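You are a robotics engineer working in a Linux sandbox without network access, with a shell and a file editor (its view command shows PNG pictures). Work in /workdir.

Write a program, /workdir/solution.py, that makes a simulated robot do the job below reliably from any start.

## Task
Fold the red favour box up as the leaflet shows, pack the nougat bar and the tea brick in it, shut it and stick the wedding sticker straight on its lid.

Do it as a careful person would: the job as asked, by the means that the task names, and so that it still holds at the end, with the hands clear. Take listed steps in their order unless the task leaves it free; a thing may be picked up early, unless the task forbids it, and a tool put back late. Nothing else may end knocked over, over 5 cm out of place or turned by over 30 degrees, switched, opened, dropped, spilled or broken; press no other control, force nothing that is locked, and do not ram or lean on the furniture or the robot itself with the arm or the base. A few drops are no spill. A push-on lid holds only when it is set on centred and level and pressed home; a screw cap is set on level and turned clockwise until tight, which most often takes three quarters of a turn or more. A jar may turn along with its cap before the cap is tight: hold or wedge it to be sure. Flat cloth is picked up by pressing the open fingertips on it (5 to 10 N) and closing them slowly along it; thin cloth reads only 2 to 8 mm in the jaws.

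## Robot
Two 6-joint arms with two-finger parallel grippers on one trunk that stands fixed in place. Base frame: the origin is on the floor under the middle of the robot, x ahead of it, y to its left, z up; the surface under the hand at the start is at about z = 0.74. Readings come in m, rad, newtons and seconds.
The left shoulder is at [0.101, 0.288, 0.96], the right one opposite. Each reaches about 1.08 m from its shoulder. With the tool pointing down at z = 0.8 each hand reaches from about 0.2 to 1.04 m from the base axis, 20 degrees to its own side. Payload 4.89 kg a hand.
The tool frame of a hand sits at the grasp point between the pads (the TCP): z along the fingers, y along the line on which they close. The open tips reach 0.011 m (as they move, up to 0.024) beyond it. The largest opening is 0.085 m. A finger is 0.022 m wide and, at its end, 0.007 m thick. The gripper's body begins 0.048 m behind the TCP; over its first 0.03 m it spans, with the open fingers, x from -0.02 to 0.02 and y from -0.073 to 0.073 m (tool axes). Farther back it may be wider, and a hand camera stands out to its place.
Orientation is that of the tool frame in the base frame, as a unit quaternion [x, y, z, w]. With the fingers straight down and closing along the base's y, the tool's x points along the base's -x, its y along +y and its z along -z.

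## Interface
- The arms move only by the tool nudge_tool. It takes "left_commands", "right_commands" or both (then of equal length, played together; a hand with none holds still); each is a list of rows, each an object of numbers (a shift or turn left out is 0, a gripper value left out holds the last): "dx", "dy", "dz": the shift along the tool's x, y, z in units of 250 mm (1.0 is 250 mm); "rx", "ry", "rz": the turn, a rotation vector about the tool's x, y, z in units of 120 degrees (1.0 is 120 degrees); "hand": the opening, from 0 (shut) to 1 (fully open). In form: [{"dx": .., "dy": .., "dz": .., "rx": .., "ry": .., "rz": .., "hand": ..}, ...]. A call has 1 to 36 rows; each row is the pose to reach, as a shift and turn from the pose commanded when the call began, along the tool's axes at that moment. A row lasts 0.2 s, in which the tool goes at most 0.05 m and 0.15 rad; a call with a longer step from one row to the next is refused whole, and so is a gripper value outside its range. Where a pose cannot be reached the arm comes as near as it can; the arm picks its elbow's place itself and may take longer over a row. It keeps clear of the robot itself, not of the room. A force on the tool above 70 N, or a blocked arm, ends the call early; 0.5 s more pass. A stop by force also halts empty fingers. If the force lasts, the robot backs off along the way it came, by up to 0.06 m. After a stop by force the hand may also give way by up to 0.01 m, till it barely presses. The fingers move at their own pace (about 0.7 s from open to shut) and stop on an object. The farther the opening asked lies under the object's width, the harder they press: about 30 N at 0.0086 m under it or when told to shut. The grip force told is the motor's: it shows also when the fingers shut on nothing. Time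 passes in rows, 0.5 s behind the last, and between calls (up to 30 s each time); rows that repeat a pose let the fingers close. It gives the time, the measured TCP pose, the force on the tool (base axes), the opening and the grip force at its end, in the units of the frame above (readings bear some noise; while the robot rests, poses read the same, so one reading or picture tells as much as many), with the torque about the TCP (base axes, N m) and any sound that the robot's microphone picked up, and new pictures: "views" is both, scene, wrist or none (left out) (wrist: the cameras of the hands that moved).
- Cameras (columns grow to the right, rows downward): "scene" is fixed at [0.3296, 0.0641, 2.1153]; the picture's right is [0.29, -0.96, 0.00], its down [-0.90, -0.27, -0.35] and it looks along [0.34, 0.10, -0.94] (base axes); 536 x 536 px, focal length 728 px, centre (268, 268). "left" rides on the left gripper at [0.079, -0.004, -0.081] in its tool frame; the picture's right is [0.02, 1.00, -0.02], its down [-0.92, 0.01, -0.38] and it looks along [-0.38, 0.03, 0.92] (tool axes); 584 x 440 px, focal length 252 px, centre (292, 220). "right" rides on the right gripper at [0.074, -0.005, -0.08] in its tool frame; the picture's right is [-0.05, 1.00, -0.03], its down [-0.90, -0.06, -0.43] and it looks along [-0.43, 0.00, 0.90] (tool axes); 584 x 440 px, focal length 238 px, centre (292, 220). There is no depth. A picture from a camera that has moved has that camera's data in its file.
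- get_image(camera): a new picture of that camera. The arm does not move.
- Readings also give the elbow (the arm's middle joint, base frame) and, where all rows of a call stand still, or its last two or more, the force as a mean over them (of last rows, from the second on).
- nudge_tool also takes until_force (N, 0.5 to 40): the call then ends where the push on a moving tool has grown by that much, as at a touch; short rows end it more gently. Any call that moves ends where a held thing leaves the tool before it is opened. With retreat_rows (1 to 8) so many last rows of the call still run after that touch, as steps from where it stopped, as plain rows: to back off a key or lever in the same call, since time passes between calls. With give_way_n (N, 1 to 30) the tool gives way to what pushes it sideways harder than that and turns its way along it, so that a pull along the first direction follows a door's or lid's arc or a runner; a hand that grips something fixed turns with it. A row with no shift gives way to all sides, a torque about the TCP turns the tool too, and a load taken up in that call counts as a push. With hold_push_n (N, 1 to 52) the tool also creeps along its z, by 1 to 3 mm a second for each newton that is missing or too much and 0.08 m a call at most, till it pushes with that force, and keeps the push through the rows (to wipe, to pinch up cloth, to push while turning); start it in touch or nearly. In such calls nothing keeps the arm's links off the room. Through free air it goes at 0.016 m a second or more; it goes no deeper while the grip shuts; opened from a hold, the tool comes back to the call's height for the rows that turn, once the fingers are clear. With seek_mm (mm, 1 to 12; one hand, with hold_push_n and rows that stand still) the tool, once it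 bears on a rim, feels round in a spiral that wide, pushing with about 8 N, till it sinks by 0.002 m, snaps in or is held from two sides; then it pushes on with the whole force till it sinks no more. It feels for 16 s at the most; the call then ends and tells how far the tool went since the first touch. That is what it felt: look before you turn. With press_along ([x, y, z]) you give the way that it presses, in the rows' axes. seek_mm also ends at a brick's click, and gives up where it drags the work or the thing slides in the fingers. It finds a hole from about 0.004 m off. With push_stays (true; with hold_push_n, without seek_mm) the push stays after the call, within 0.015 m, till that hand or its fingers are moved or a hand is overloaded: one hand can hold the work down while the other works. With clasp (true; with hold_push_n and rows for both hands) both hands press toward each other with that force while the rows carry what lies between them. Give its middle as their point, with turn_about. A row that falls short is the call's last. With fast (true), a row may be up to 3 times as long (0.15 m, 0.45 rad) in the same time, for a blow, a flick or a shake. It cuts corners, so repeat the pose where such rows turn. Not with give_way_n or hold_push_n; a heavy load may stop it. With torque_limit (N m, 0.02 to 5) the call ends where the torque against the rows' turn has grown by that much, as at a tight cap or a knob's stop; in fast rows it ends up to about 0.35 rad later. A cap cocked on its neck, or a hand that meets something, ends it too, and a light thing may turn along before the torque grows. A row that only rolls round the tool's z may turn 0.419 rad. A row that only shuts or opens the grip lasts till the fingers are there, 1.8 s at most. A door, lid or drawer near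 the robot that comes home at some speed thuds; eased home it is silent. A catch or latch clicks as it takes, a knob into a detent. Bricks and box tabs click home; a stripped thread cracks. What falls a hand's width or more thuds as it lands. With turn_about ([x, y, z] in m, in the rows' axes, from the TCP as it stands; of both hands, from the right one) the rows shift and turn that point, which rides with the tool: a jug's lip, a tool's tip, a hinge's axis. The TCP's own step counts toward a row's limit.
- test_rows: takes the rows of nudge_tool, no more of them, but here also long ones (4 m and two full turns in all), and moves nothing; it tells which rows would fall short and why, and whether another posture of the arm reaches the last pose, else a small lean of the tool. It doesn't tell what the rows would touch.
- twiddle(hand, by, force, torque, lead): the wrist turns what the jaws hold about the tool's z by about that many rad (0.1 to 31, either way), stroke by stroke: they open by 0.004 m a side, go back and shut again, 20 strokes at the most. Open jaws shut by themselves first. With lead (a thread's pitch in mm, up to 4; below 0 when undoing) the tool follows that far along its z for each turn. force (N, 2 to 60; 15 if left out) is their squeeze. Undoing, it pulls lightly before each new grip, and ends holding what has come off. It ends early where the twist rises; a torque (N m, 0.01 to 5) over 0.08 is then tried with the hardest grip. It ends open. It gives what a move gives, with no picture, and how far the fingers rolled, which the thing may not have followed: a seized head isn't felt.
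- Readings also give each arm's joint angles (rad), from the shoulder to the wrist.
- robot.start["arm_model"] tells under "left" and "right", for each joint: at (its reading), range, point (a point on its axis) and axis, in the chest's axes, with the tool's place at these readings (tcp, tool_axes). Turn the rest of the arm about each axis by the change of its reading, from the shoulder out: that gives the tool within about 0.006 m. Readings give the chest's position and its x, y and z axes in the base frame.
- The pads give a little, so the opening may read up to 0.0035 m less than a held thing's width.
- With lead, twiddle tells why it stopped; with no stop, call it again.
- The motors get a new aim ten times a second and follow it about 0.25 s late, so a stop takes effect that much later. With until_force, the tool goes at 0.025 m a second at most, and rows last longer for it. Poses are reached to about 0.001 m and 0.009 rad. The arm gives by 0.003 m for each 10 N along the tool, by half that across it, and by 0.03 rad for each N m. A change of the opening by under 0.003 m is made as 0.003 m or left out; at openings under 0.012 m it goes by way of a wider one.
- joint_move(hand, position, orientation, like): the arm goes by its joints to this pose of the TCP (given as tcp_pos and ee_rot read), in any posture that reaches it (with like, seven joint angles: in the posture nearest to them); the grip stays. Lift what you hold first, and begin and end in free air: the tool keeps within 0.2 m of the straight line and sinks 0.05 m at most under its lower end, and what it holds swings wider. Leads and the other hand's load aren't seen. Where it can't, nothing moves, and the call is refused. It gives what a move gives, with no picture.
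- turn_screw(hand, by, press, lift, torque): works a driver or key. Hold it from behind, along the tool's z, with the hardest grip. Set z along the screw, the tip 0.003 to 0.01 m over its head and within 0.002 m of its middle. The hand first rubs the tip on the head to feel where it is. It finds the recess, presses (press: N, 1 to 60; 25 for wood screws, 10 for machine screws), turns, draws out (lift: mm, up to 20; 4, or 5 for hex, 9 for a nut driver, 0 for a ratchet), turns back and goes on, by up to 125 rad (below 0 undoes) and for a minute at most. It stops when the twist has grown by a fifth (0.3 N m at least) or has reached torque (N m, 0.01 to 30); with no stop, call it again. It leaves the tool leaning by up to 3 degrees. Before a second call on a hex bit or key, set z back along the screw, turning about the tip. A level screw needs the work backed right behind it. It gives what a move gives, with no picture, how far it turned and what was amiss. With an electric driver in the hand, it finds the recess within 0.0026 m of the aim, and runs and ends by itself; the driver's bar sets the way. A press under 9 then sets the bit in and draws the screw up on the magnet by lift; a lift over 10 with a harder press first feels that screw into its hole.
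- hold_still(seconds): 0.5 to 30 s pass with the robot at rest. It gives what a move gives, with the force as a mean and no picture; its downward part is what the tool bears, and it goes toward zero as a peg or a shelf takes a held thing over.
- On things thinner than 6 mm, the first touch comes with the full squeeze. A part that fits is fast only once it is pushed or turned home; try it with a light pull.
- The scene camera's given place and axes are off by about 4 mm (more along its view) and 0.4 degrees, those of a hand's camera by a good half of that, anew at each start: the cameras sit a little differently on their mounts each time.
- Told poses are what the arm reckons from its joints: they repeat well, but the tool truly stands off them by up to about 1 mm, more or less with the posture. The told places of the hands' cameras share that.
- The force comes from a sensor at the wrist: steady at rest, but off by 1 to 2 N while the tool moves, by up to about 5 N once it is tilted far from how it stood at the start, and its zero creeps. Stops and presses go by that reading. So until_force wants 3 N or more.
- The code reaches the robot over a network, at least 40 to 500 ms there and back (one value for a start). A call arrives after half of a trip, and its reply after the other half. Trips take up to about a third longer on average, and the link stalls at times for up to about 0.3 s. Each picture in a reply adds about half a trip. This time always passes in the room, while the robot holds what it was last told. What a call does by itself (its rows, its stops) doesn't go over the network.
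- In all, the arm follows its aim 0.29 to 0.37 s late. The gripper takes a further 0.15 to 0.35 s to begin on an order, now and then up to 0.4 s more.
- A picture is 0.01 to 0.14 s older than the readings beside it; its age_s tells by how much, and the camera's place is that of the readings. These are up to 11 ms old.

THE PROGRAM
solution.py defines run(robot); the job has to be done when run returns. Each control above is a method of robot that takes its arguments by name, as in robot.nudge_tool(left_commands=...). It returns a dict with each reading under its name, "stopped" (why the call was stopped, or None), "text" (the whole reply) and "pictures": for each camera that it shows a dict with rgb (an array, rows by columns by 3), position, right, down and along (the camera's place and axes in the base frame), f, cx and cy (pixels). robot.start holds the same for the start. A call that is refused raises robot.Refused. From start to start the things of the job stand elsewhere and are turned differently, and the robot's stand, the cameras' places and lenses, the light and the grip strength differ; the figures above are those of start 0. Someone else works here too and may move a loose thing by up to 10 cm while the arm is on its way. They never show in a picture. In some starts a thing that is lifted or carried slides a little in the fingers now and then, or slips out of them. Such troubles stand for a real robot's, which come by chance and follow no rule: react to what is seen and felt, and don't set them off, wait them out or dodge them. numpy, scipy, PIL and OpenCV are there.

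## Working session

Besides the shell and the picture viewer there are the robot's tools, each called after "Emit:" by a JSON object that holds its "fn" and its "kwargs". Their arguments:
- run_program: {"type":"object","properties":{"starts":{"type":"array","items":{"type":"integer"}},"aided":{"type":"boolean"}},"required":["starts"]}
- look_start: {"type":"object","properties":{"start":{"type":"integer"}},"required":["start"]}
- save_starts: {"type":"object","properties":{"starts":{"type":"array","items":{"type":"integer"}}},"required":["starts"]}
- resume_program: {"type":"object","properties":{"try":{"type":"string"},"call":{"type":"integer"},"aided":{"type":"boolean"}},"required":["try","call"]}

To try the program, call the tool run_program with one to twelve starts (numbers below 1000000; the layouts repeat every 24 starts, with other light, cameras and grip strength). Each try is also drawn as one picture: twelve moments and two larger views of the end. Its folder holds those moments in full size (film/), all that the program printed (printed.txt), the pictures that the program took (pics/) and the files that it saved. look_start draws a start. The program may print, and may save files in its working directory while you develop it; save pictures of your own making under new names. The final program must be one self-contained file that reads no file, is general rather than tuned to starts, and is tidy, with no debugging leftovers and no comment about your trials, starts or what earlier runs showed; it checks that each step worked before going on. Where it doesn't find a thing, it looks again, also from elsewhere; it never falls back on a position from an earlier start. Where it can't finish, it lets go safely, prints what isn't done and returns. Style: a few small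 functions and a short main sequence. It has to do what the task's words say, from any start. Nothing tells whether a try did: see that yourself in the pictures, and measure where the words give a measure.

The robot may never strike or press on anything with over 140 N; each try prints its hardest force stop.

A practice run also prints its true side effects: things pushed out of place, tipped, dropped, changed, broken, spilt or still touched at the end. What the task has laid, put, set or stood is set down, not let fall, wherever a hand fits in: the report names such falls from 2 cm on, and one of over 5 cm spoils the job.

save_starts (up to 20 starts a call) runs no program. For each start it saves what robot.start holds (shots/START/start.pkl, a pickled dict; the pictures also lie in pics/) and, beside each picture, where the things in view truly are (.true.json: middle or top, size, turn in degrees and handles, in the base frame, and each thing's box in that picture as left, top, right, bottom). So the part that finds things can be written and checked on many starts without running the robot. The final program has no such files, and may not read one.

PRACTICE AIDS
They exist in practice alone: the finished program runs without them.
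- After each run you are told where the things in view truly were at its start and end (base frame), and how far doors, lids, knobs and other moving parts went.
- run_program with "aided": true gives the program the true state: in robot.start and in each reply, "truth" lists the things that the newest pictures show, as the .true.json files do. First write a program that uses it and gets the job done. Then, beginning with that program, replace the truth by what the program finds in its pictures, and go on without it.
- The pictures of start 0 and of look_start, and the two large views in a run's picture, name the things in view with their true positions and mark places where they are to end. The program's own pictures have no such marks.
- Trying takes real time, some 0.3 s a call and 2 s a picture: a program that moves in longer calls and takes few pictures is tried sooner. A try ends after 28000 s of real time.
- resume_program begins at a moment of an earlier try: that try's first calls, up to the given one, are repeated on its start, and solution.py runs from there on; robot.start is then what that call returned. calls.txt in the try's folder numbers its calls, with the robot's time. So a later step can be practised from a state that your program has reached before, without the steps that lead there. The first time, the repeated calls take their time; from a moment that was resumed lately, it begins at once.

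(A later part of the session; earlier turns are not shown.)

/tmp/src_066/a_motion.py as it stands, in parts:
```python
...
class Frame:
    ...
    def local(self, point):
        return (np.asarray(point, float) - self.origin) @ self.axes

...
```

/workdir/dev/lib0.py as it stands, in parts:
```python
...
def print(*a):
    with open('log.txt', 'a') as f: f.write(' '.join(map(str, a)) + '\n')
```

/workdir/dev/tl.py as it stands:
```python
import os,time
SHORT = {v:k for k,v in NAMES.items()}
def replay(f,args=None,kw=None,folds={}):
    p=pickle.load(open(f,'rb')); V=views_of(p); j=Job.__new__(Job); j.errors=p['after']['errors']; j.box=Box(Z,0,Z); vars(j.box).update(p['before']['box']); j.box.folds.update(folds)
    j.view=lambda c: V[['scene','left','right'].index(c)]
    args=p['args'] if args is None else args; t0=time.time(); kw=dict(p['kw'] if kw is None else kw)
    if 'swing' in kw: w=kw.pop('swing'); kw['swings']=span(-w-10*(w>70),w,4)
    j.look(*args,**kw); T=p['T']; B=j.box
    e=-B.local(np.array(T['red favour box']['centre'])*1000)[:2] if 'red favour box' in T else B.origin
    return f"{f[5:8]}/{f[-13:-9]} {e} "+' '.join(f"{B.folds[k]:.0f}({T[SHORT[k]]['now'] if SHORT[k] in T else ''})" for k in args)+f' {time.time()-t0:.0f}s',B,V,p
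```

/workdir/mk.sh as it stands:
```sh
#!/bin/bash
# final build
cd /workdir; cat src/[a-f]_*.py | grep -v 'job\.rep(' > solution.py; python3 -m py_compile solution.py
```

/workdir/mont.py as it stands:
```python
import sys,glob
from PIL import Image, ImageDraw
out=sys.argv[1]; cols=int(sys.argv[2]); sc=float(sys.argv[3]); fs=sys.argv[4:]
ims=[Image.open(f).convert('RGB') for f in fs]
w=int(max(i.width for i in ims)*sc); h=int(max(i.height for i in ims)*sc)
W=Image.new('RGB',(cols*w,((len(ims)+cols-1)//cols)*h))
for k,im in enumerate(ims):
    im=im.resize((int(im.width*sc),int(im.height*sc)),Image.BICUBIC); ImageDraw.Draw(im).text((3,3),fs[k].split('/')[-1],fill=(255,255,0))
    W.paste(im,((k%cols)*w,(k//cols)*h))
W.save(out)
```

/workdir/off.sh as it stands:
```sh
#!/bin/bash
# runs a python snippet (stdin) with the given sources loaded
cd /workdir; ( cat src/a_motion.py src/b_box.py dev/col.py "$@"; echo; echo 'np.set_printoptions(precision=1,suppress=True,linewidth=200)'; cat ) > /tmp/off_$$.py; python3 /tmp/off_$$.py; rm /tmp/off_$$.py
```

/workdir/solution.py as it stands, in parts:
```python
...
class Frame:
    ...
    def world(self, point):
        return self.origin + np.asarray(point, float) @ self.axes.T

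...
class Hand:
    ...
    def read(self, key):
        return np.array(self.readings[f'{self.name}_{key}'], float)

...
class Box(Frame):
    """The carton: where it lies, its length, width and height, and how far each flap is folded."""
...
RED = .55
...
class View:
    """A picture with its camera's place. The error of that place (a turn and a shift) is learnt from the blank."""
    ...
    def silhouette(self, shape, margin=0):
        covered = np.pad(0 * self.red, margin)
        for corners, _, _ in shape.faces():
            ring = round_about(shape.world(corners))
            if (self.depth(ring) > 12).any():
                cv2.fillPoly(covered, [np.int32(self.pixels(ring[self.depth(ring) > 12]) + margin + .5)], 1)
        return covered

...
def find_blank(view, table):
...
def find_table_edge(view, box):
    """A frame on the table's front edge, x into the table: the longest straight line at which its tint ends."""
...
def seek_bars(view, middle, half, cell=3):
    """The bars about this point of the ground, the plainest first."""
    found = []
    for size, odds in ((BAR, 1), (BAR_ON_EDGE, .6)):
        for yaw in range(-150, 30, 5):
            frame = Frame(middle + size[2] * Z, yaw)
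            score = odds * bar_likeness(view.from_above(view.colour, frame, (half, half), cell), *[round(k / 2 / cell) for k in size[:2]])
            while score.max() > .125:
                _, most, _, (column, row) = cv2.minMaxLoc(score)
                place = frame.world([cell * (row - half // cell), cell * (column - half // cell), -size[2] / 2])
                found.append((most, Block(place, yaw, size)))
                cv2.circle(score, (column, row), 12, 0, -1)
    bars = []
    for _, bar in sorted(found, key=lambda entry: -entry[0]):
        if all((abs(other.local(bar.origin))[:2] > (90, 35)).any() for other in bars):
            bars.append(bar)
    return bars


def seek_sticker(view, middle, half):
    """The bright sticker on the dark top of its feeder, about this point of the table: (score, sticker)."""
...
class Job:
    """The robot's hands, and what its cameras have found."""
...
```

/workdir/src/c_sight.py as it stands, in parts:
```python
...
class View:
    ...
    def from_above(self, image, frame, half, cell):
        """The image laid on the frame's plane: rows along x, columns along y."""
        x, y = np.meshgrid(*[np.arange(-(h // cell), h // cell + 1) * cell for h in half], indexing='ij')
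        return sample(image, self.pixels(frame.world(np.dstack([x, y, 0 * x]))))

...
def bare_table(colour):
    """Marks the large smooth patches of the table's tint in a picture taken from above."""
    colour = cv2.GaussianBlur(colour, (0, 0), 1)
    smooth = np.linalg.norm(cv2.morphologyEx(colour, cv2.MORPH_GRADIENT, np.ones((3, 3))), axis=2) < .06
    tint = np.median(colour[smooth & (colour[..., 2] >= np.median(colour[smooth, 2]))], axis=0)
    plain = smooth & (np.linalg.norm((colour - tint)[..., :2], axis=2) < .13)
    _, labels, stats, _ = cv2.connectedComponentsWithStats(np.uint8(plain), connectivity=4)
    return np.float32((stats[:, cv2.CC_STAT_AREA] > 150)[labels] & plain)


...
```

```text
truly, at the start (base frame, m): red favour box middle [0.701, 0.154, 0.746], turned -92.0 degrees; nougat bar middle [0.678, 0.488, 0.754], turned 11.0 degrees; red favour box inside top [0.705, 0.154, 0.747], turned -92.0 degrees; tea brick middle [0.832, 0.472, 0.754], turned 110.0 degrees; wedding sticker middle [0.881, -0.061, 0.819], turned -77.0 degrees; red favour box right front ear middle [0.612, 0.041, 0.746], turned to -0.0 degrees (shut 90.0, open 0.0); red favour box right inner wall middle [0.693, -0.044, 0.746], turned to 0.0 degrees (shut 90.0, open 0.0); red favour box right wall top middle [0.694, -0.009, 0.746], turned to 0.0 degrees (shut 90.0, open 0.0); red favour box right outer wall middle [0.696, 0.026, 0.746], turned to -0.0 degrees (shut 90.0, open 0.0); red favour box front wall middle [0.616, 0.158, 0.746], turned to 0.0 degrees (shut 90.0, open 0.0); red favour box right back ear middle [0.781, 0.033, 0.746], turned to 0.0 degrees (shut 90.0, open 0.0); red favour box left front ear middle [0.622, 0.275, 0.746], turned to -0.0 degrees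 (shut 90.0, open 0.0); red favour box left inner wall middle [0.71, 0.353, 0.746], turned to 0.0 degrees (shut 90.0, open 0.0); red favour box left wall top middle [0.708, 0.318, 0.746], turned to 0.0 degrees (shut 90.0, open 0.0); red favour box back wall middle [0.788, 0.151, 0.746], turned to -0.0 degrees (shut 90.0, open 0.0); red favour box left outer wall middle [0.707, 0.283, 0.746], turned to -0.0 degrees (shut 90.0, open 0.0)
truly, at the end (base frame, m): wedding sticker middle [0.675, 0.179, 0.809], turned -92.0 degrees; red favour box left wall top middle [0.676, 0.292, 0.809], turned to 88.7 degrees (shut 90.0, open 0.0); red favour box left inner wall middle [0.676, 0.288, 0.778], turned to 90.6 degrees (shut 90.0, open 0.0); red favour box front wall middle [0.621, 0.199, 0.777], turned to 89.4 degrees (shut 90.0, open 0.0); red favour box tuck flap middle [0.624, 0.199, 0.776], turned to 88.1 degrees (shut 90.0, open 0.0); red favour box lid middle [0.676, 0.198, 0.807], turned to 91.5 degrees (shut 90.0, open 0.0); red favour box back wall middle [0.729, 0.197, 0.778], turned to 91.0 degrees (shut 90.0, open 0.0); red favour box right wall top middle [0.674, 0.104, 0.809], turned to 92.0 degrees (shut 90.0, open 0.0); red favour box right lid wing middle [0.675, 0.112, 0.784], turned to 90.1 degrees (shut 90.0, open 0.0); red favour box right inner wall middle [0.674, 0.108, 0.778], turned to 87.3 degrees (shut 90.0, open 0.0); red favour box right outer wall middle [0.674, 0.101, 0.778], turned to 89.6 degrees (shut 90.0, open 0.0)
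truly, parts that move: red favour box right front ear turns from 90 (shut) to 0 (open) degrees: -0 at the start, -25.2 to 139.9 on the way, 89.5 at the end; red favour box right inner wall turns from 90 (shut) to 0 (open) degrees: 0 at the start, 0 to 107.3 on the way, 87.3 at the end; red favour box right wall top turns from 90 (shut) to 0 (open) degrees: 0 at the start, -3 to 98.9 on the way, 92 at the end; red favour box right outer wall turns from 90 (shut) to 0 (open) degrees: -0 at the start, -1.7 to 90.4 on the way, 89.6 at the end; red favour box front wall turns from 90 (shut) to 0 (open) degrees: 0 at the start, -18.5 to 147.2 on the way, 89.4 at the end; red favour box right back ear turns from 90 (shut) to 0 (open) degrees: 0 at the start, -28 to 153.5 on the way, 89.5 at the end; red favour box left front ear turns from 90 (shut) to 0 (open) degrees: -0 at the start, -25.2 to 137.4 on the way, 89.5 at the end; red favour box left inner wall turns from 90 (shut) to 0 (open) degrees: 0 at the start, 0 to 112.1 on the way, 90.6 at the end
The box is folded, packed and shut, and the sticker is on its lid.

start 148: the program ran to its end; ended at 1104 s after 477 calls; force stops 0; side effects: none; picture: runs/078_start148/film.png
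truly, at the start (base frame, m): red favour box middle [0.708, -0.11, 0.735], turned -98.0 degrees; nougat bar middle [0.883, 0.161, 0.744], turned -127.0 degrees; red favour box inside top [0.712, -0.111, 0.737], turned -98.0 degrees; tea brick middle [0.821, 0.261, 0.744], turned 17.0 degrees; wedding sticker middle [0.964, -0.321, 0.808], turned -86.0 degrees; red favour box right inner wall middle [0.679, -0.309, 0.735], turned to 0.0 degrees (shut 90.0, open 0.0); red favour box right wall top middle [0.684, -0.273, 0.735], turned to 0.0 degrees (shut 90.0, open 0.0); red favour box right outer wall middle [0.69, -0.237, 0.735], turned to -0.0 degrees (shut 90.0, open 0.0); red favour box right front ear middle [0.607, -0.211, 0.735], turned to -0.0 degrees (shut 90.0, open 0.0); red favour box right back ear middle [0.776, -0.236, 0.735], turned to 0.0 degrees (shut 90.0, open 0.0); red favour box front wall middle [0.623, -0.098, 0.735], turned to -0.0 degrees (shut 90.0, open 0.0); red favour box right lid wing middle [0.863, -0.242, 0.735], turned to 0.0 degrees (shut 90.0, open 0.0); red favour box back wall middle [0.794, -0.123, 0.735], turned to -0.0 degrees (shut 90.0, open 0.0); red favour box lid middle [0.879, -0.135, 0.735], turned to -0.0 degrees (shut 90.0, open 0.0)
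truly, at the end (base frame, m): wedding sticker middle [0.704, -0.135, 0.801], turned -93.0 degrees; red favour box right wall top middle [0.7, -0.204, 0.802], turned to 92.4 degrees (shut 90.0, open 0.0); red favour box right outer wall middle [0.7, -0.208, 0.769], turned to 89.6 degrees (shut 90.0, open 0.0); red favour box right inner wall middle [0.7, -0.2, 0.769], turned to 87.0 degrees (shut 90.0, open 0.0); red favour box right lid wing middle [0.701, -0.196, 0.775], turned to 90.0 degrees (shut 90.0, open 0.0); red favour box front wall middle [0.649, -0.111, 0.768], turned to 89.3 degrees (shut 90.0, open 0.0); red favour box tuck flap middle [0.652, -0.111, 0.767], turned to 88.1 degrees (shut 90.0, open 0.0)
truly, parts that move: red favour box right inner wall turns from 90 (shut) to 0 (open) degrees: 0 at the start, 0 to 107.5 on the way, 87 at the end; red favour box right wall top turns from 90 (shut) to 0 (open) degrees: 0 at the start, -3.4 to 95.2 on the way, 92.4 at the end; red favour box right outer wall turns from 90 (shut) to 0 (open) degrees: -0 at the start, -0.7 to 90.4 on the way, 89.6 at the end; red favour box right front ear turns from 90 (shut) to 0 (open) degrees: -0 at the start, -27.9 to 138.1 on the way, 89.5 at the end; red favour box right back ear turns from 90 (shut) to 0 (open) degrees: 0 at the start, -28.6 to 153.5 on the way, 89.5 at the end; red favour box front wall turns from 90 (shut) to 0 (open) degrees: -0 at the start, -18.8 to 148.6 on the way, 89.3 at the end; red favour box right lid wing turns from 90 (shut) to 0 (open) degrees: 0 at the start, 0 to 154.9 on the way, 90 at the end; red favour box back wall turns from 90 (shut) to 0 (open) degrees: -0 at the start, -0 to 148.5 on the way, 91.1 at the end
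The box is folded, packed and shut, and the sticker is on its lid.

start 149: the program ran to its end; ended at 1037 s after 488 calls; force stops 0; side effects: none; picture: runs/078_start149/film.png
truly, at the start (base frame, m): red favour box middle [0.77, 0.246, 0.75], turned -72.0 degrees; nougat bar middle [0.792, 0.589, 0.759], turned 21.0 degrees; red favour box inside top [0.774, 0.247, 0.752], turned -72.0 degrees; tea brick middle [0.565, 0.597, 0.759], turned 66.0 degrees; wedding sticker middle [0.913, -0.065, 0.823], turned -89.0 degrees; red favour box left inner wall middle [0.712, 0.429, 0.75], turned to 0.0 degrees (shut 90.0, open 0.0); red favour box right front ear middle [0.723, 0.107, 0.75], turned to -0.0 degrees (shut 90.0, open 0.0); red favour box left front ear middle [0.651, 0.332, 0.75], turned to -0.0 degrees (shut 90.0, open 0.0); red favour box left wall top middle [0.722, 0.398, 0.75], turned to 0.0 degrees (shut 90.0, open 0.0); red favour box left outer wall middle [0.732, 0.366, 0.75], turned to -0.0 degrees (shut 90.0, open 0.0); red favour box right inner wall middle [0.828, 0.064, 0.75], turned to 0.0 degrees (shut 90.0, open 0.0); red favour box right wall top middle [0.818, 0.095, 0.75], turned to 0.0 degrees (shut 90.0, open 0.0); red favour box front wall middle [0.686, 0.219, 0.75], turned to 0.0 degrees (shut 90.0, open 0.0); red favour box right outer wall middle [0.808, 0.126, 0.75], turned to -0.0 degrees (shut 90.0, open 0.0)
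truly, at the end (base frame, m): wedding sticker middle [0.684, 0.212, 0.809], turned -86.0 degrees; red favour box left wall top middle [0.674, 0.324, 0.81], turned to 90.3 degrees (shut 90.0, open 0.0); red favour box front wall middle [0.623, 0.227, 0.78], turned to 89.4 degrees (shut 90.0, open 0.0); red favour box left inner wall middle [0.675, 0.32, 0.781], turned to 89.0 degrees (shut 90.0, open 0.0); red favour box tuck flap middle [0.626, 0.227, 0.779], turned to 88.1 degrees (shut 90.0, open 0.0); red favour box lid middle [0.683, 0.232, 0.808], turned to 91.5 degrees (shut 90.0, open 0.0); red favour box right wall top middle [0.69, 0.139, 0.81], turned to 91.6 degrees (shut 90.0, open 0.0); red favour box back wall middle [0.74, 0.237, 0.78], turned to 90.8 degrees (shut 90.0, open 0.0); red favour box right lid wing middle [0.691, 0.147, 0.786], turned to 89.1 degrees (shut 90.0, open 0.0); red favour box right inner wall middle [0.689, 0.143, 0.781], turned to 87.7 degrees (shut 90.0, open 0.0); red favour box right outer wall middle [0.69, 0.136, 0.78], turned to 89.5 degrees (shut 90.0, open 0.0)
truly, parts that move: red favour box left inner wall turns from 90 (shut) to 0 (open) degrees: 0 at the start, 0 to 113 on the way, 89 at the end; red favour box right front ear turns from 90 (shut) to 0 (open) degrees: -0 at the start, -25.5 to 138.1 on the way, 89.5 at the end; red favour box left front ear turns from 90 (shut) to 0 (open) degrees: -0 at the start, -25.5 to 136.4 on the way, 89.5 at the end; red favour box left wall top turns from 90 (shut) to 0 (open) degrees: 0 at the start, -2.8 to 92.9 on the way, 90.3 at the end; red favour box left outer wall turns from 90 (shut) to 0 (open) degrees: -0 at the start, -0 to 90.7 on the way, 89.5 at the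 end; red favour box right inner wall turns from 90 (shut) to 0 (open) degrees: 0 at the start, 0 to 109.9 on the way, 87.7 at the end; red favour box right wall top turns from 90 (shut) to 0 (open) degrees: 0 at the start, -3 to 94.4 on the way, 91.6 at the end; red favour box front wall turns from 90 (shut) to 0 (open) degrees: 0 at the start, -18.8 to 147.2 on the way, 89.4 at the end
The box is folded, packed and shut, and the sticker is on its lid.

start 150: the program ran to its end; ended at 1167 s after 506 calls; force stops 0; side effects: none; picture: runs/078_start150/film.png
truly, at the start (base frame, m): red favour box middle [0.763, -0.091, 0.749], turned -117.0 degrees; nougat bar middle [1.002, 0.126, 0.757], turned -27.0 degrees; red favour box inside top [0.767, -0.093, 0.75], turned -117.0 degrees; tea brick middle [0.995, 0.01, 0.757], turned -23.0 degrees; wedding sticker middle [0.943, -0.456, 0.822], turned -104.0 degrees; red favour box right inner wall middle [0.67, -0.271, 0.749], turned to 0.0 degrees (shut 90.0, open 0.0); red favour box left front ear middle [0.74, 0.056, 0.749], turned to -0.0 degrees (shut 90.0, open 0.0); red favour box right wall top middle [0.686, -0.24, 0.749], turned to 0.0 degrees (shut 90.0, open 0.0); red favour box front wall middle [0.684, -0.05, 0.749], turned to 0.0 degrees (shut 90.0, open 0.0); red favour box right outer wall middle [0.703, -0.208, 0.749], turned to -0.0 degrees (shut 90.0, open 0.0); red favour box right front ear middle [0.63, -0.158, 0.749], turned to -0.0 degrees (shut 90.0, open 0.0); red favour box right back ear middle [0.786, -0.238, 0.749], turned to 0.0 degrees (shut 90.0, open 0.0); red favour box left outer wall middle [0.824, 0.025, 0.749], turned to -0.0 degrees (shut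 90.0, open 0.0); red favour box left wall top middle [0.84, 0.057, 0.749], turned to 0.0 degrees (shut 90.0, open 0.0); red favour box left inner wall middle [0.856, 0.088, 0.749], turned to 0.0 degrees (shut 90.0, open 0.0); red favour box right lid wing middle [0.87, -0.272, 0.749], turned to 0.0 degrees (shut 90.0, open 0.0)
truly, at the end (base frame, m): wedding sticker middle [0.736, -0.156, 0.814], turned -96.0 degrees; red favour box right wall top middle [0.728, -0.23, 0.814], turned to 85.7 degrees (shut 90.0, open 0.0); red favour box right outer wall middle [0.727, -0.233, 0.782], turned to 89.6 degrees (shut 90.0, open 0.0); red favour box right inner wall middle [0.728, -0.226, 0.783], turned to 93.7 degrees (shut 90.0, open 0.0); red favour box right lid wing middle [0.729, -0.222, 0.788], turned to 89.8 degrees (shut 90.0, open 0.0); red favour box front wall middle [0.677, -0.131, 0.781], turned to 89.4 degrees (shut 90.0, open 0.0); red favour box tuck flap middle [0.68, -0.132, 0.78], turned to 88.1 degrees (shut 90.0, open 0.0)
truly, parts that move: red favour box right inner wall turns from 90 (shut) to 0 (open) degrees: 0 at the start, 0 to 117.5 on the way, 93.7 at the end; red favour box left front ear turns from 90 (shut) to 0 (open) degrees: -0 at the start, -26.9 to 138.9 on the way, 89.5 at the end; red favour box right wall top turns from 90 (shut) to 0 (open) degrees: 0 at the start, -3.2 to 88.3 on the way, 85.7 at the end; red favour box front wall turns from 90 (shut) to 0 (open) degrees: 0 at the start, -18.3 to 147.7 on the way, 89.4 at the end; red favour box right outer wall turns from 90 (shut) to 0 (open) degrees: -0 at the start, -0 to 92.6 on the way, 89.6 at the end; red favour box right front ear turns from 90 (shut) to 0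 (open) degrees: -0 at the start, -26.9 to 137.2 on the way, 89.5 at the end; red favour box right back ear turns from 90 (shut) to 0 (open) degrees: 0 at the start, -27.8 to 161 on the way, 89.5 at the end; red favour box left outer wall turns from 90 (shut) to 0 (open) degrees: -0 at the start, -0.7 to 90.4 on the way, 89.6 at the end
The box is folded, packed and shut, and the sticker is on its lid.

start 161: the program ran to its end; ended at 1094 s after 494 calls; force stops 0; side effects: none; picture: runs/078_start161/film.png
truly, at the start (base frame, m): red favour box middle [0.728, -0.194, 0.739], turned -129.0 degrees; nougat bar middle [0.772, 0.152, 0.747], turned 23.0 degrees; red favour box inside top [0.732, -0.197, 0.74], turned -129.0 degrees; tea brick middle [0.963, 0.083, 0.747], turned -24.0 degrees; wedding sticker middle [0.859, -0.497, 0.812], turned -101.0 degrees; red favour box right wall top middle [0.62, -0.328, 0.739], turned to 0.0 degrees (shut 90.0, open 0.0); red favour box right inner wall middle [0.597, -0.358, 0.739], turned to 0.0 degrees (shut 90.0, open 0.0); red favour box right back ear middle [0.724, -0.346, 0.739], turned to 0.0 degrees (shut 90.0, open 0.0); red favour box right outer wall middle [0.644, -0.299, 0.739], turned to -0.0 degrees (shut 90.0, open 0.0); red favour box right lid wing middle [0.802, -0.399, 0.739], turned to 0.0 degrees (shut 90.0, open 0.0); red favour box right front ear middle [0.58, -0.232, 0.739], turned to -0.0 degrees (shut 90.0, open 0.0); red favour box back wall middle [0.801, -0.252, 0.739], turned to -0.0 degrees (shut 90.0, open 0.0); red favour box left front ear middle [0.732, -0.041, 0.739], turned to -0.0 degrees (shut 90.0, open 0.0); red favour box lid middle [0.873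, -0.309, 0.739], turned to -0.0 degrees (shut 90.0, open 0.0); red favour box front wall middle [0.655, -0.136, 0.739], turned to 0.0 degrees (shut 90.0, open 0.0); label feeder middle [0.903, -0.506, 0.775], turned -101.0 degrees
truly, at the end (base frame, m): wedding sticker middle [0.689, -0.198, 0.808], turned -98.0 degrees; red favour box right wall top middle [0.678, -0.273, 0.809], turned to 86.8 degrees (shut 90.0, open 0.0); red favour box right outer wall middle [0.677, -0.276, 0.774], turned to 89.6 degrees (shut 90.0, open 0.0); red favour box right lid wing middle [0.68, -0.265, 0.78], turned to 89.2 degrees (shut 90.0, open 0.0); red favour box right inner wall middle [0.678, -0.269, 0.775], turned to 92.6 degrees (shut 90.0, open 0.0); red favour box front wall middle [0.634, -0.169, 0.773], turned to 89.4 degrees (shut 90.0, open 0.0); red favour box tuck flap middle [0.637, -0.169, 0.772], turned to 88.1 degrees (shut 90.0, open 0.0); red favour box lid middle [0.693, -0.178, 0.806], turned to 91.5 degrees (shut 90.0, open 0.0)
truly, parts that move: red favour box right wall top turns from 90 (shut) to 0 (open) degrees: 0 at the start, -3.4 to 89.1 on the way, 86.8 at the end; red favour box right inner wall turns from 90 (shut) to 0 (open) degrees: 0 at the start, 0 to 111.8 on the way, 92.6 at the end; red favour box right back ear turns from 90 (shut) to 0 (open) degrees: 0 at the start, -28.6 to 163.5 on the way, 89.5 at the end; red favour box right outer wall turns from 90 (shut) to 0 (open) degrees: -0 at the start, -0 to 92 on the way, 89.6 at the end; red favour box right lid wing turns from 90 (shut) to 0 (open) degrees: 0 at the start, 0 to 153 on the way, 89.2 at the end; red favour box right front ear turns from 90 (shut) to 0 (open)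 degrees: -0 at the start, -27.8 to 140.1 on the way, 89.5 at the end; red favour box back wall turns from 90 (shut) to 0 (open) degrees: -0 at the start, -0 to 148.5 on the way, 90.8 at the end; red favour box left front ear turns from 90 (shut) to 0 (open) degrees: -0 at the start, -27.8 to 139.4 on the way, 89.5 at the end
The box is folded, packed and shut, and the sticker is on its lid.
```

```bash
cd /workdir; cp solution.py v/solution_078.py; ls runs/078_start145/pics | grep png | tr '\n' ' '; cd runs/078_start145/pics; python3 /workdir/mont.py /workdir/v/m145.png 3 0.85 $(ls *.png | tail -7 | grep -v -m7 XX | sed -n '1p;3p;5p;7p;2p;6p'); cd /workdir; cat reg.sh; ls dev shots | tr '\n' ' '
```

```text
000_left.png 000_right.png 000_scene.png 003_scene.png 005_left.png 008_left.png 012_right.png 014_right.png 025_scene.png 026_scene.png 027_scene.png 028_scene.png 031_scene.png 032_left.png 036_scene.png 037_left.png 041_scene.png 042_left.png #!/bin/bash
export OMP_NUM_THREADS=1 OPENBLAS_NUM_THREADS=1; /workdir/off.sh src/c_sight.py dev/tr.py dev/tl.py dev/sh.py dev/reg.py
dev: boxf.py col.py dbg.py e1.py e2.py e3.py e4.py e5.py ears.py f1.py f2.py f3.py f4.py f5.py fake.py k1.py kin.py lib0.py main.py mm.py reg.py sh.py spy.py t.py t2.py tb.py tl.py tr.py x.py x1.py  shots: 0 1 10 11 12 13 14 15 16 17 18 19 2 20 21 22 23 24 25 26 27 28 29 3 30 31 32 33 34 35 36 37 38 39 4 5 6 7 8 9 
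```

View /workdir/v/m145.png

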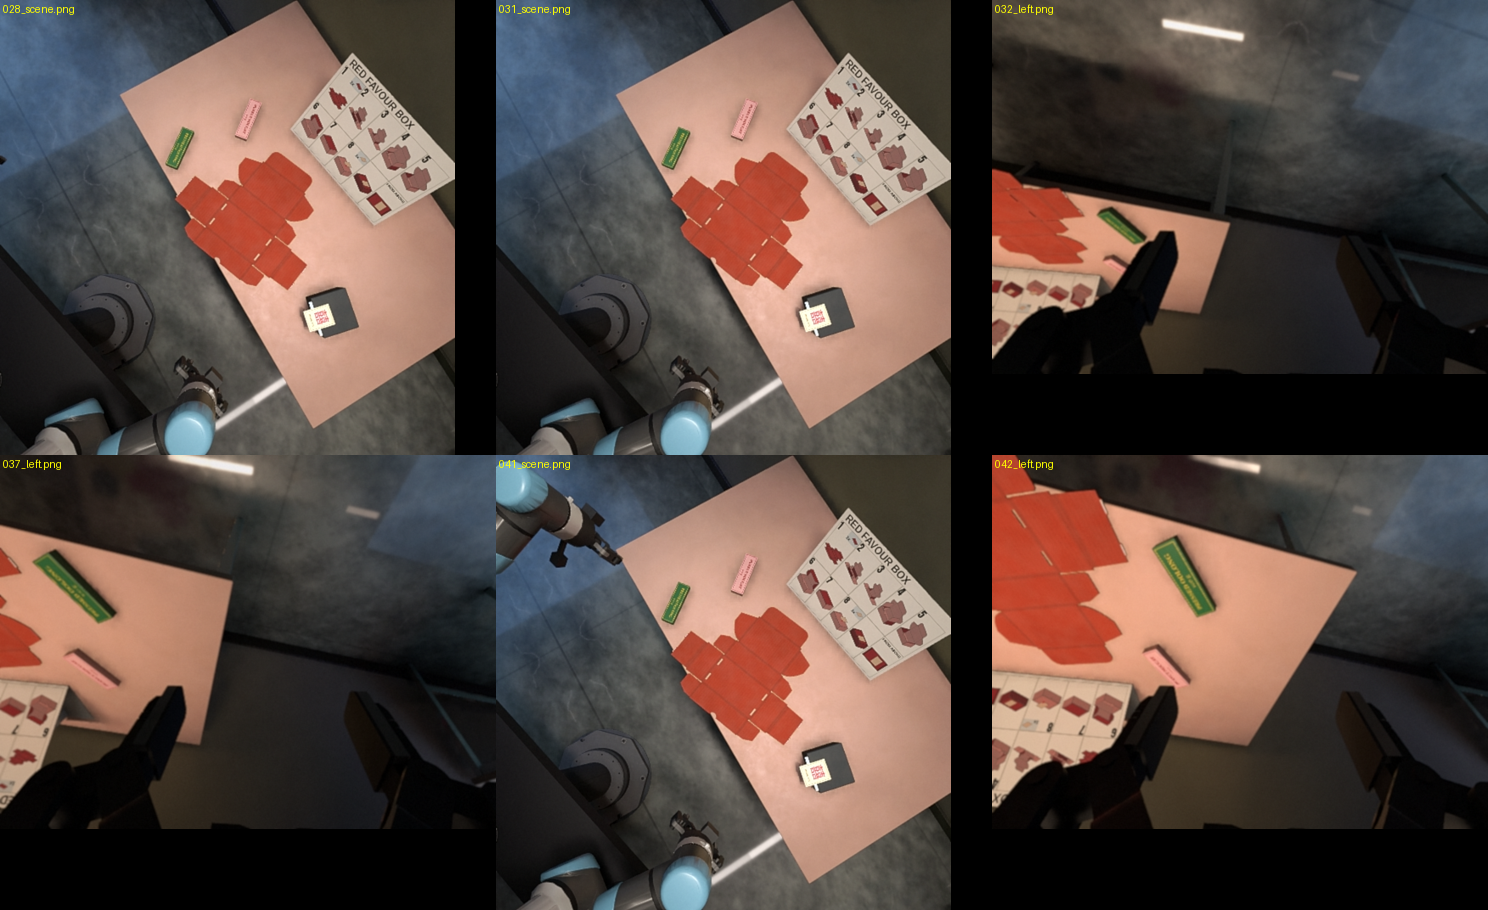

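```bash
cd /workdir && cat runs/078_start145/pics/028_scene.json | tr -d ' \n' | cut -c1-500; echo; ls shots/3 shots/3/pics; cat > dev/bar145.py <<'E'
import sys,json,inspect
sys.path.insert(0,'/workdir')
from solution import *
import solution
from PIL import Image
src=inspect.getsource(seek_bars).replace('.125','.04').replace('for _, bar in sorted','for sc, bar in sorted').replace('bars.append(bar)','bars.append(bar); bar.score=sc')
exec(src)
def load(p):
    j=json.load(open(p+'.json')); j=j.get('camera',j) if isinstance(j.get('camera'),dict) else j
    return View(dict(j,rgb=np.array(Image.open(p+'.png').convert('RGB'))),np.zeros(6))
for n in ('028_scene','037_left','042_left'):
    v=load('runs/078_start145/pics/'+n)
    print(n,[(b.origin[:2].round().tolist(),b.yaw,int(b.size[1]),round(b.score,3)) for b in seek_bars(v,np.array([900,0,731.5]),540)[:5]])
E
python3 dev/bar145.py; nproc
```

```text
{"position":[0.6106,-0.2693,1.8064],"right":[0.711,-0.7032,0.0],"down":[-0.6953,-0.7029,-0.1498],"along":[0.1054,0.1065,-0.9887],"f":396.3,"cx":268.0,"cy":268.0,"age_s":0.039}

shots/3:
pics
start.pkl

shots/3/pics:
000_left.json
000_left.png
000_left.true.json
000_right.json
000_right.png
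000_right.true.json
000_scene.json
000_scene.png
000_scene.true.json
028_scene [([801.0, 142.0], 25, 42, 0.447), ([765.0, -515.0], -5, 42, 0.099), ([1087.0, -426.0], -100, 42, 0.047)]
037_left [([794.0, 143.0], 20, 42, 0.353), ([983.0, 98.0], 25, 20, 0.097), ([830.0, -476.0], -85, 20, 0.064), ([1012.0, 69.0], 20, 42, 0.056), ([829.0, -362.0], -85, 20, 0.053)]
042_left [([798.0, 139.0], 20, 42, 0.522), ([985.0, 80.0], 25, 20, 0.072)]
2
```

Emit:
{"fn": "save_starts", "kwargs": {"starts": [145,1000,1001,1002,1003,1004,1005,1006,1007,1008,1009,1010,1011,1012,1013,1014,1015,1016,1017,1018]}}

```text
shots/145: start.pkl, pics/000_scene.true.json, pics/000_right.true.json, pics/000_left.true.json
shots/1000: start.pkl, pics/000_scene.true.json, pics/000_right.true.json, pics/000_left.true.json
shots/1001: start.pkl, pics/000_scene.true.json, pics/000_right.true.json, pics/000_left.true.json
shots/1002: start.pkl, pics/000_scene.true.json, pics/000_right.true.json, pics/000_left.true.json
shots/1003: start.pkl, pics/000_scene.true.json, pics/000_right.true.json, pics/000_left.true.json
shots/1004: start.pkl, pics/000_scene.true.json, pics/000_right.true.json, pics/000_left.true.json
shots/1005: start.pkl, pics/000_scene.true.json, pics/000_right.true.json, pics/000_left.true.json
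shots/1006: start.pkl, pics/000_scene.true.json, pics/000_right.true.json, pics/000_left.true.json
shots/1007: start.pkl, pics/000_scene.true.json, pics/000_right.true.json, pics/000_left.true.json
shots/1008: start.pkl, pics/000_scene.true.json, pics/000_right.true.json, pics/000_left.true.json
shots/1009: start.pkl, pics/000_scene.true.json, pics/000_right.true.json, pics/000_left.true.json
shots/1010: start.pkl, pics/000_scene.true.json, pics/000_right.true.json, pics/000_left.true.json
shots/1011: start.pkl, pics/000_scene.true.json, pics/000_right.true.json, pics/000_left.true.json
shots/1012: start.pkl, pics/000_scene.true.json, pics/000_right.true.json, pics/000_left.true.json
shots/1013: start.pkl, pics/000_scene.true.json, pics/000_right.true.json, pics/000_left.true.json
shots/1014: start.pkl, pics/000_scene.true.json, pics/000_right.true.json, pics/000_left.true.json
shots/1015: start.pkl, pics/000_scene.true.json, pics/000_right.true.json, pics/000_left.true.json
shots/1016: start.pkl, pics/000_scene.true.json, pics/000_right.true.json, pics/000_left.true.json
shots/1017: start.pkl, pics/000_scene.true.json, pics/000_right.true.json, pics/000_left.true.json
shots/1018: start.pkl, pics/000_scene.true.json, pics/000_right.true.json, pics/000_left.true.json
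```

Emit:
{"fn": "save_starts", "kwargs": {"starts": [1019,1020,1021,1022,1023,1024,1025,1026,1027,1028,1029,1030,1031,1032,1033,1034,1035,1036,1037,1038]}}

```text
shots/1019: start.pkl, pics/000_scene.true.json, pics/000_right.true.json, pics/000_left.true.json
shots/1020: start.pkl, pics/000_scene.true.json, pics/000_right.true.json, pics/000_left.true.json
shots/1021: start.pkl, pics/000_scene.true.json, pics/000_right.true.json, pics/000_left.true.json
shots/1022: start.pkl, pics/000_scene.true.json, pics/000_right.true.json, pics/000_left.true.json
shots/1023: start.pkl, pics/000_scene.true.json, pics/000_right.true.json, pics/000_left.true.json
shots/1024: start.pkl, pics/000_scene.true.json, pics/000_right.true.json, pics/000_left.true.json
shots/1025: start.pkl, pics/000_scene.true.json, pics/000_right.true.json, pics/000_left.true.json
shots/1026: start.pkl, pics/000_scene.true.json, pics/000_right.true.json, pics/000_left.true.json
shots/1027: start.pkl, pics/000_scene.true.json, pics/000_right.true.json, pics/000_left.true.json
shots/1028: start.pkl, pics/000_scene.true.json, pics/000_right.true.json, pics/000_left.true.json
shots/1029: start.pkl, pics/000_scene.true.json, pics/000_right.true.json, pics/000_left.true.json
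shots/1030: start.pkl, pics/000_scene.true.json, pics/000_right.true.json, pics/000_left.true.json
shots/1031: start.pkl, pics/000_scene.true.json, pics/000_right.true.json, pics/000_left.true.json
shots/1032: start.pkl, pics/000_scene.true.json, pics/000_right.true.json, pics/000_left.true.json
shots/1033: start.pkl, pics/000_scene.true.json, pics/000_right.true.json, pics/000_left.true.json
shots/1034: start.pkl, pics/000_scene.true.json, pics/000_right.true.json, pics/000_left.true.json
shots/1035: start.pkl, pics/000_scene.true.json, pics/000_right.true.json, pics/000_left.true.json
shots/1036: start.pkl, pics/000_scene.true.json, pics/000_right.true.json, pics/000_left.true.json
shots/1037: start.pkl, pics/000_scene.true.json, pics/000_right.true.json, pics/000_left.true.json
shots/1038: start.pkl, pics/000_scene.true.json, pics/000_right.true.json, pics/000_left.true.json
```

Emit:
{"fn": "save_starts", "kwargs": {"starts": [1039,1040,1041,1042,1043,1044,1045,1046,1047,1048,1049,1050,1051,1052,1053,1054,1055,1056,1057,1058]}}

```text
shots/1039: start.pkl, pics/000_scene.true.json, pics/000_right.true.json, pics/000_left.true.json
shots/1040: start.pkl, pics/000_scene.true.json, pics/000_right.true.json, pics/000_left.true.json
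shots/1041: start.pkl, pics/000_scene.true.json, pics/000_right.true.json, pics/000_left.true.json
shots/1042: start.pkl, pics/000_scene.true.json, pics/000_right.true.json, pics/000_left.true.json
shots/1043: start.pkl, pics/000_scene.true.json, pics/000_right.true.json, pics/000_left.true.json
shots/1044: start.pkl, pics/000_scene.true.json, pics/000_right.true.json, pics/000_left.true.json
shots/1045: start.pkl, pics/000_scene.true.json, pics/000_right.true.json, pics/000_left.true.json
shots/1046: start.pkl, pics/000_scene.true.json, pics/000_right.true.json, pics/000_left.true.json
shots/1047: start.pkl, pics/000_scene.true.json, pics/000_right.true.json, pics/000_left.true.json
shots/1048: start.pkl, pics/000_scene.true.json, pics/000_right.true.json, pics/000_left.true.json
shots/1049: start.pkl, pics/000_scene.true.json, pics/000_right.true.json, pics/000_left.true.json
shots/1050: start.pkl, pics/000_scene.true.json, pics/000_right.true.json, pics/000_left.true.json
shots/1051: start.pkl, pics/000_scene.true.json, pics/000_right.true.json, pics/000_left.true.json
shots/1052: start.pkl, pics/000_scene.true.json, pics/000_right.true.json, pics/000_left.true.json
shots/1053: start.pkl, pics/000_scene.true.json, pics/000_right.true.json, pics/000_left.true.json
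shots/1054: start.pkl, pics/000_scene.true.json, pics/000_right.true.json, pics/000_left.true.json
shots/1055: start.pkl, pics/000_scene.true.json, pics/000_right.true.json, pics/000_left.true.json
shots/1056: start.pkl, pics/000_scene.true.json, pics/000_right.true.json, pics/000_left.true.json
shots/1057: start.pkl, pics/000_scene.true.json, pics/000_right.true.json, pics/000_left.true.json
shots/1058: start.pkl, pics/000_scene.true.json, pics/000_right.true.json, pics/000_left.true.json
```

Emit:
{"fn": "save_starts", "kwargs": {"starts": [1059,1060,1061,1062,1063,1064,1065,1066,1067,1068,1069,1070,1071,1072,1073,1074,1075,1076,1077,1078]}}

```text
shots/1059: start.pkl, pics/000_scene.true.json, pics/000_right.true.json, pics/000_left.true.json
shots/1060: start.pkl, pics/000_scene.true.json, pics/000_right.true.json, pics/000_left.true.json
shots/1061: start.pkl, pics/000_scene.true.json, pics/000_right.true.json, pics/000_left.true.json
shots/1062: start.pkl, pics/000_scene.true.json, pics/000_right.true.json, pics/000_left.true.json
shots/1063: start.pkl, pics/000_scene.true.json, pics/000_right.true.json, pics/000_left.true.json
shots/1064: start.pkl, pics/000_scene.true.json, pics/000_right.true.json, pics/000_left.true.json
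shots/1065: start.pkl, pics/000_scene.true.json, pics/000_right.true.json, pics/000_left.true.json
shots/1066: start.pkl, pics/000_scene.true.json, pics/000_right.true.json, pics/000_left.true.json
shots/1067: start.pkl, pics/000_scene.true.json, pics/000_right.true.json, pics/000_left.true.json
shots/1068: start.pkl, pics/000_scene.true.json, pics/000_right.true.json, pics/000_left.true.json
shots/1069: start.pkl, pics/000_scene.true.json, pics/000_right.true.json, pics/000_left.true.json
shots/1070: start.pkl, pics/000_scene.true.json, pics/000_right.true.json, pics/000_left.true.json
shots/1071: start.pkl, pics/000_scene.true.json, pics/000_right.true.json, pics/000_left.true.json
shots/1072: start.pkl, pics/000_scene.true.json, pics/000_right.true.json, pics/000_left.true.json
shots/1073: start.pkl, pics/000_scene.true.json, pics/000_right.true.json, pics/000_left.true.json
shots/1074: start.pkl, pics/000_scene.true.json, pics/000_right.true.json, pics/000_left.true.json
shots/1075: start.pkl, pics/000_scene.true.json, pics/000_right.true.json, pics/000_left.true.json
shots/1076: start.pkl, pics/000_scene.true.json, pics/000_right.true.json, pics/000_left.true.json
shots/1077: start.pkl, pics/000_scene.true.json, pics/000_right.true.json, pics/000_left.true.json
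shots/1078: start.pkl, pics/000_scene.true.json, pics/000_right.true.json, pics/000_left.true.json
```

```bash
cd /workdir && cat >> dev/bar145.py <<'E'
v=load('runs/078_start145/pics/028_scene')
print('table',v.colour[100,250],v.colour[150,260],v.colour[420,380],'bar',v.colour[136:144,288:294].mean((0,1)))
fr=Frame([900,0,751.5],23)
col=v.from_above(v.colour,fr,(540,540),3)
bare=bare_table(col)
rgb=np.exp(v.from_above(v.logs,fr,(540,540),3))-8
p=fr.local([1026,49,752]); r,c=int(p[0]/3+180),int(p[1]/3+180)
s=np.s_[r-45:r+45,c-30:c+30]
im=np.hstack([rgb[s],np.dstack([bare[s]*255]*3),np.dstack([col[s][...,0]*400]*3),np.dstack([(col[s][...,1]+.3)*600]*3)])
Image.fromarray(np.uint8(im.clip(0,255))).resize((960,360),0).save('v/b145.png')
E
python3 dev/bar145.py | tail -1; python3 -c "
import json
j=json.load(open('shots/145/pics/000_scene.true.json')); j=j if isinstance(j,list) else list(j.values())[0]
print([str(k)[:260] for k in j[:2]])"
```

```text
table [ 0.23803234 -0.12641382  1.2687935 ] [ 0.23875141 -0.11918879  1.2954459 ] [ 0.24409914 -0.13858604  1.2839496 ] bar [ 0.35971567 -0.04548256  1.2687553 ]Traceback (most recent call last):
  File "<string>", line 4, in <module>
    print([str(k)[:260] for k in j[:2]])
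                                 ~^^^^
TypeError: 'float' object is not subscriptable
```

View /workdir/v/b145.png

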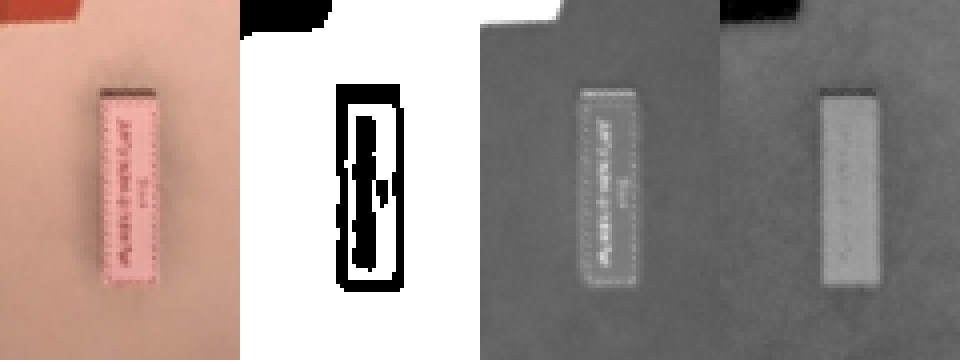

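```bash
cd /workdir && python3 -c "
import json
j=json.load(open('shots/145/pics/000_scene.true.json')); print(list(j)); print([str(k)[:200] for v in j.values() if isinstance(v,list) for k in v[:2]])"
cat > dev/bench.py <<'E'
import sys,json,inspect,glob,pickle,os,types
os.environ['OMP_NUM_THREADS']=os.environ['OPENBLAS_NUM_THREADS']='1'
from multiprocessing import Pool
exec(open('/workdir/solution.py').read())
cv2.setNumThreads(1)
def truth(d):
    T={}
    for f in glob.glob(d+'/pics/*.true.json'):
        for v in json.load(open(f)).values():
            if isinstance(v,list): T.update({k['name']:k for k in v})
    return T
LAY={}
for d in glob.glob('/workdir/shots/*'): LAY.setdefault(int(d.split('/')[-1])%24,{}).update(truth(d))
def scene(n):
    st=pickle.load(open(f'/workdir/shots/{n}/start.pkl','rb')); job=Job(types.SimpleNamespace(start=st))
    return job,View(st['pictures']['scene'],job.errors['scene'],job.hand.values()),{k:np.array(v['centre'])*1000 for k,v in {**LAY[n%24],**truth(f'/workdir/shots/{n}')}.items() if 'centre' in v}
NS=sorted(int(d.split('/')[-1]) for d in glob.glob('/workdir/shots/*'))
def prep(n):
    job,v,T=scene(n); box=find_blank(v,T['red favour box'][2]-1.5)
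    if not box: return n,None
    edge=find_table_edge(v,box); sc,s=seek_sticker(v,edge.world([250,-250,0]),480)
    g=v.from_above(v.colour,Frame(box.world(150*X),box.yaw),(150,330),6); tint=np.median(g[g[...,0]<RED],axis=0)
    return n,dict(box=(box.origin,box.yaw,(box.L,box.W,box.H)),edge=(edge.origin,edge.yaw),berr=np.linalg.norm(box.origin-T['red favour box']),st=(sc,np.linalg.norm(s.origin-T['wedding sticker'])),tint=tint,red=np.median(g[g[...,0]>RED],axis=0))
E
cat dev/bench.py - > /tmp/b1.py <<'E'
R=dict(Pool(2).map(prep,NS)); pickle.dump(R,open('/workdir/dev/prep.pkl','wb'))
print('no blank',[n for n in R if not R[n]])
R={n:r for n,r in R.items() if r}
print('box err',[(n,round(r['berr'])) for n,r in R.items() if r['berr']>25])
print('sticker',[(n,round(r['st'][0],2),round(r['st'][1])) for n,r in R.items() if r['st'][0]<.62 or r['st'][1]>30])
print('reddest tables',sorted((round(float(r['tint'][0]),2),n) for n,r in R.items())[-8:])
print('palest card',sorted((round(float(r['red'][0]),2),n) for n,r in R.items())[:5])
E
time python3 /tmp/b1.py
```

```text
['time_s', 'things']
["{'name': 'red favour box', 'centre': [0.739, -0.2, 0.733], 'size': [0.198, 0.114, 0.003], 'yaw': -84.0, 'tilt': 0, 'foot_top_z': [0.732, 0.735], 'box': [242, 235, 324, 312]}", "{'name': 'nougat bar', 'centre': [1.026, 0.049, 0.742], 'size': [0.14, 0.042, 0.02], 'yaw': -157.0, 'tilt': 0, 'foot_top_z': [0.732, 0.752], 'box': [277, 116, 308, 167]}"]
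no blank []
box err []
sticker [(22, 0.66, 301), (1017, 0.6, 204)]
reddest tables [(0.24, 1078), (0.25, 1010), (0.26, 1011), (0.28, 1032), (0.29, 1019), (0.31, 38), (0.31, 1063), (0.4, 1033)]
palest card [(0.63, 15), (0.63, 18), (0.64, 23), (0.65, 1000), (0.67, 12)]
real	2m38.115s
user	4m26.608s
sys	0m43.601s
```

```bash
cd /workdir && cat > dev/bench2.py <<'E'
R=pickle.load(open('/workdir/dev/prep.pkl','rb'))
def source(name):
    s=open('/workdir/solution.py').read(); a=s.index('def '+name+'('); return s[a:s.index('\n\n\n',a)]
exec(re.sub(r'score.max\(\) > [.\w]+','score.max() > .05',source('seek_bars')).replace('for _, bar in sorted','for sc, bar in sorted').replace('bars.append(bar)','bars.append(bar); bar.score=sc'))
def one(n):
    job,v,T=scene(n); box=Box(*R[n]['box']); edge=Frame(*R[n]['edge'])
    cover=np.maximum(v.silhouette(box),v.hidden)
    bars=[b for b in seek_bars(v,edge.world([250,200,0]),540) if v.from_above(cover,b,(60,15),3).mean()<.6 and 0<edge.local(b.origin)[0]<500 and box.local(b.origin)[1]>-60]
    out={}
    for k in ('nougat bar','tea brick'):
        hid=v.from_above(np.float32(v.hidden),Frame(T[k]),(70,70),5).mean()>.02
        m=[b for b in bars if np.linalg.norm((b.origin-T[k])[:2])<32]
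        out[k[0]]=None if hid else round(m[0].score,3) if m else 0
        if m and m[0].size[1]<30 and not hid: out['edge']=1
        bars=[b for b in bars if b not in m]
    out['f']=round(bars[0].score,3) if bars else 0
    return n,out
def report():
    O=dict(Pool(2).map(one,NS))
    for k in 'nt': print(k,sum(o[k] is not None for o in O.values()),sorted((o[k],n) for n,o in O.items() if o[k] is not None)[:14])
    print('false',sorted((o['f'],n) for n,o in O.items())[-10:],'on edge',[n for n,o in O.items() if 'edge' in o])
E
cat dev/bench.py dev/bench2.py - > /tmp/b2.py <<'E'
report()
E
time python3 /tmp/b2.py; python3 mont.py v/m.png 4 0.7 shots/{22,1017,1033,1063}/pics/000_scene.png
```

```text
n 109 [(0.051, 145), (0.139, 18), (0.139, 1047), (0.145, 39), (0.15, 1026), (0.158, 15), (0.163, 1023), (0.181, 37), (0.184, 1060), (0.187, 1002), (0.193, 28), (0.193, 1074), (0.204, 1033), (0.207, 1036)]
t 99 [(0.23, 35), (0.24, 33), (0.244, 1009), (0.257, 1065), (0.269, 1066), (0.272, 39), (0.273, 1057), (0.279, 1040), (0.292, 32), (0.296, 1033), (0.298, 1069), (0.299, 1000), (0.303, 11), (0.308, 1075)]
false [(0.074, 20), (0.075, 1030), (0.076, 1019), (0.079, 1005), (0.081, 1058), (0.084, 2), (0.091, 1073), (0.094, 1067), (0.15, 1036), (0.153, 1021)] on edge []
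real	3m58.714s
user	6m29.576s
sys	1m19.974s
```

View /workdir/v/m.png

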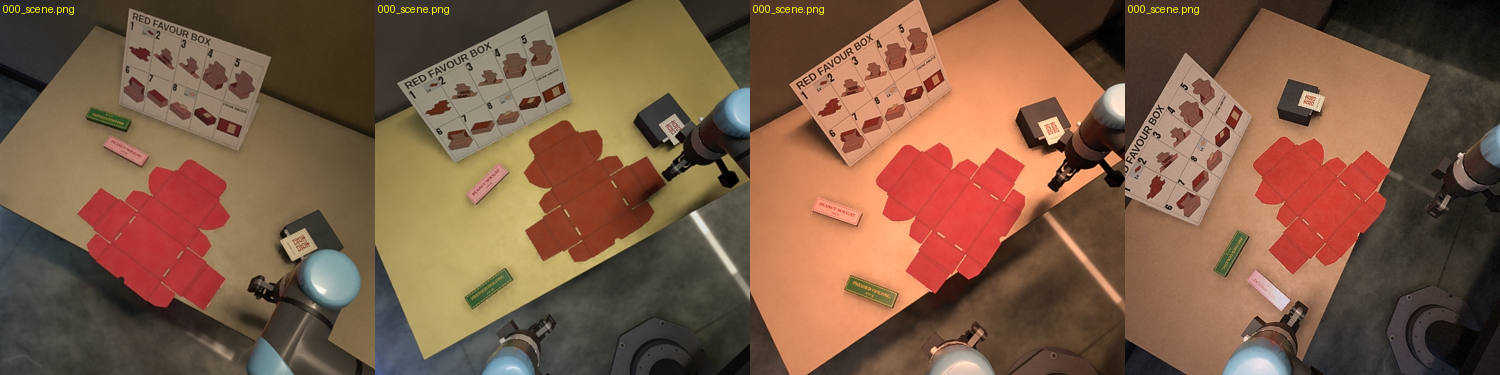

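```bash
cd /workdir && grep -l "def bare_table" src/*; python3 - <<'E'
import glob
for p in glob.glob('/workdir/src/[a-f]_*.py'):
    s=open(p).read()
    old='''    _, labels, stats, _ = cv2.connectedComponentsWithStats(np.uint8(plain), connectivity=4)
'''
    if old in s:
        open(p,'w').write(s.replace(old,'''    plain = cv2.morphologyEx(np.uint8(plain), cv2.MORPH_OPEN, np.ones((5, 5)))
    _, labels, stats, _ = cv2.connectedComponentsWithStats(plain, connectivity=4)
'''))
E
./mk.sh; python3 /tmp/b2.py
```

```text
src/c_sight.py
n 109 [(0.13, 18), (0.131, 1023), (0.135, 1047), (0.138, 15), (0.139, 39), (0.143, 1026), (0.178, 145), (0.18, 37), (0.18, 1002), (0.184, 1060), (0.184, 1074), (0.193, 28), (0.204, 1033), (0.207, 1036)]
t 99 [(0.204, 35), (0.225, 20), (0.236, 1009), (0.24, 33), (0.257, 1057), (0.257, 1065), (0.264, 1040), (0.268, 39), (0.269, 1066), (0.281, 32), (0.284, 1043), (0.285, 1033), (0.289, 11), (0.298, 1069)]
false [(0.079, 1005), (0.081, 1058), (0.082, 1033), (0.084, 2), (0.084, 1050), (0.086, 1069), (0.091, 1073), (0.094, 1067), (0.143, 1036), (0.149, 1021)] on edge []
```

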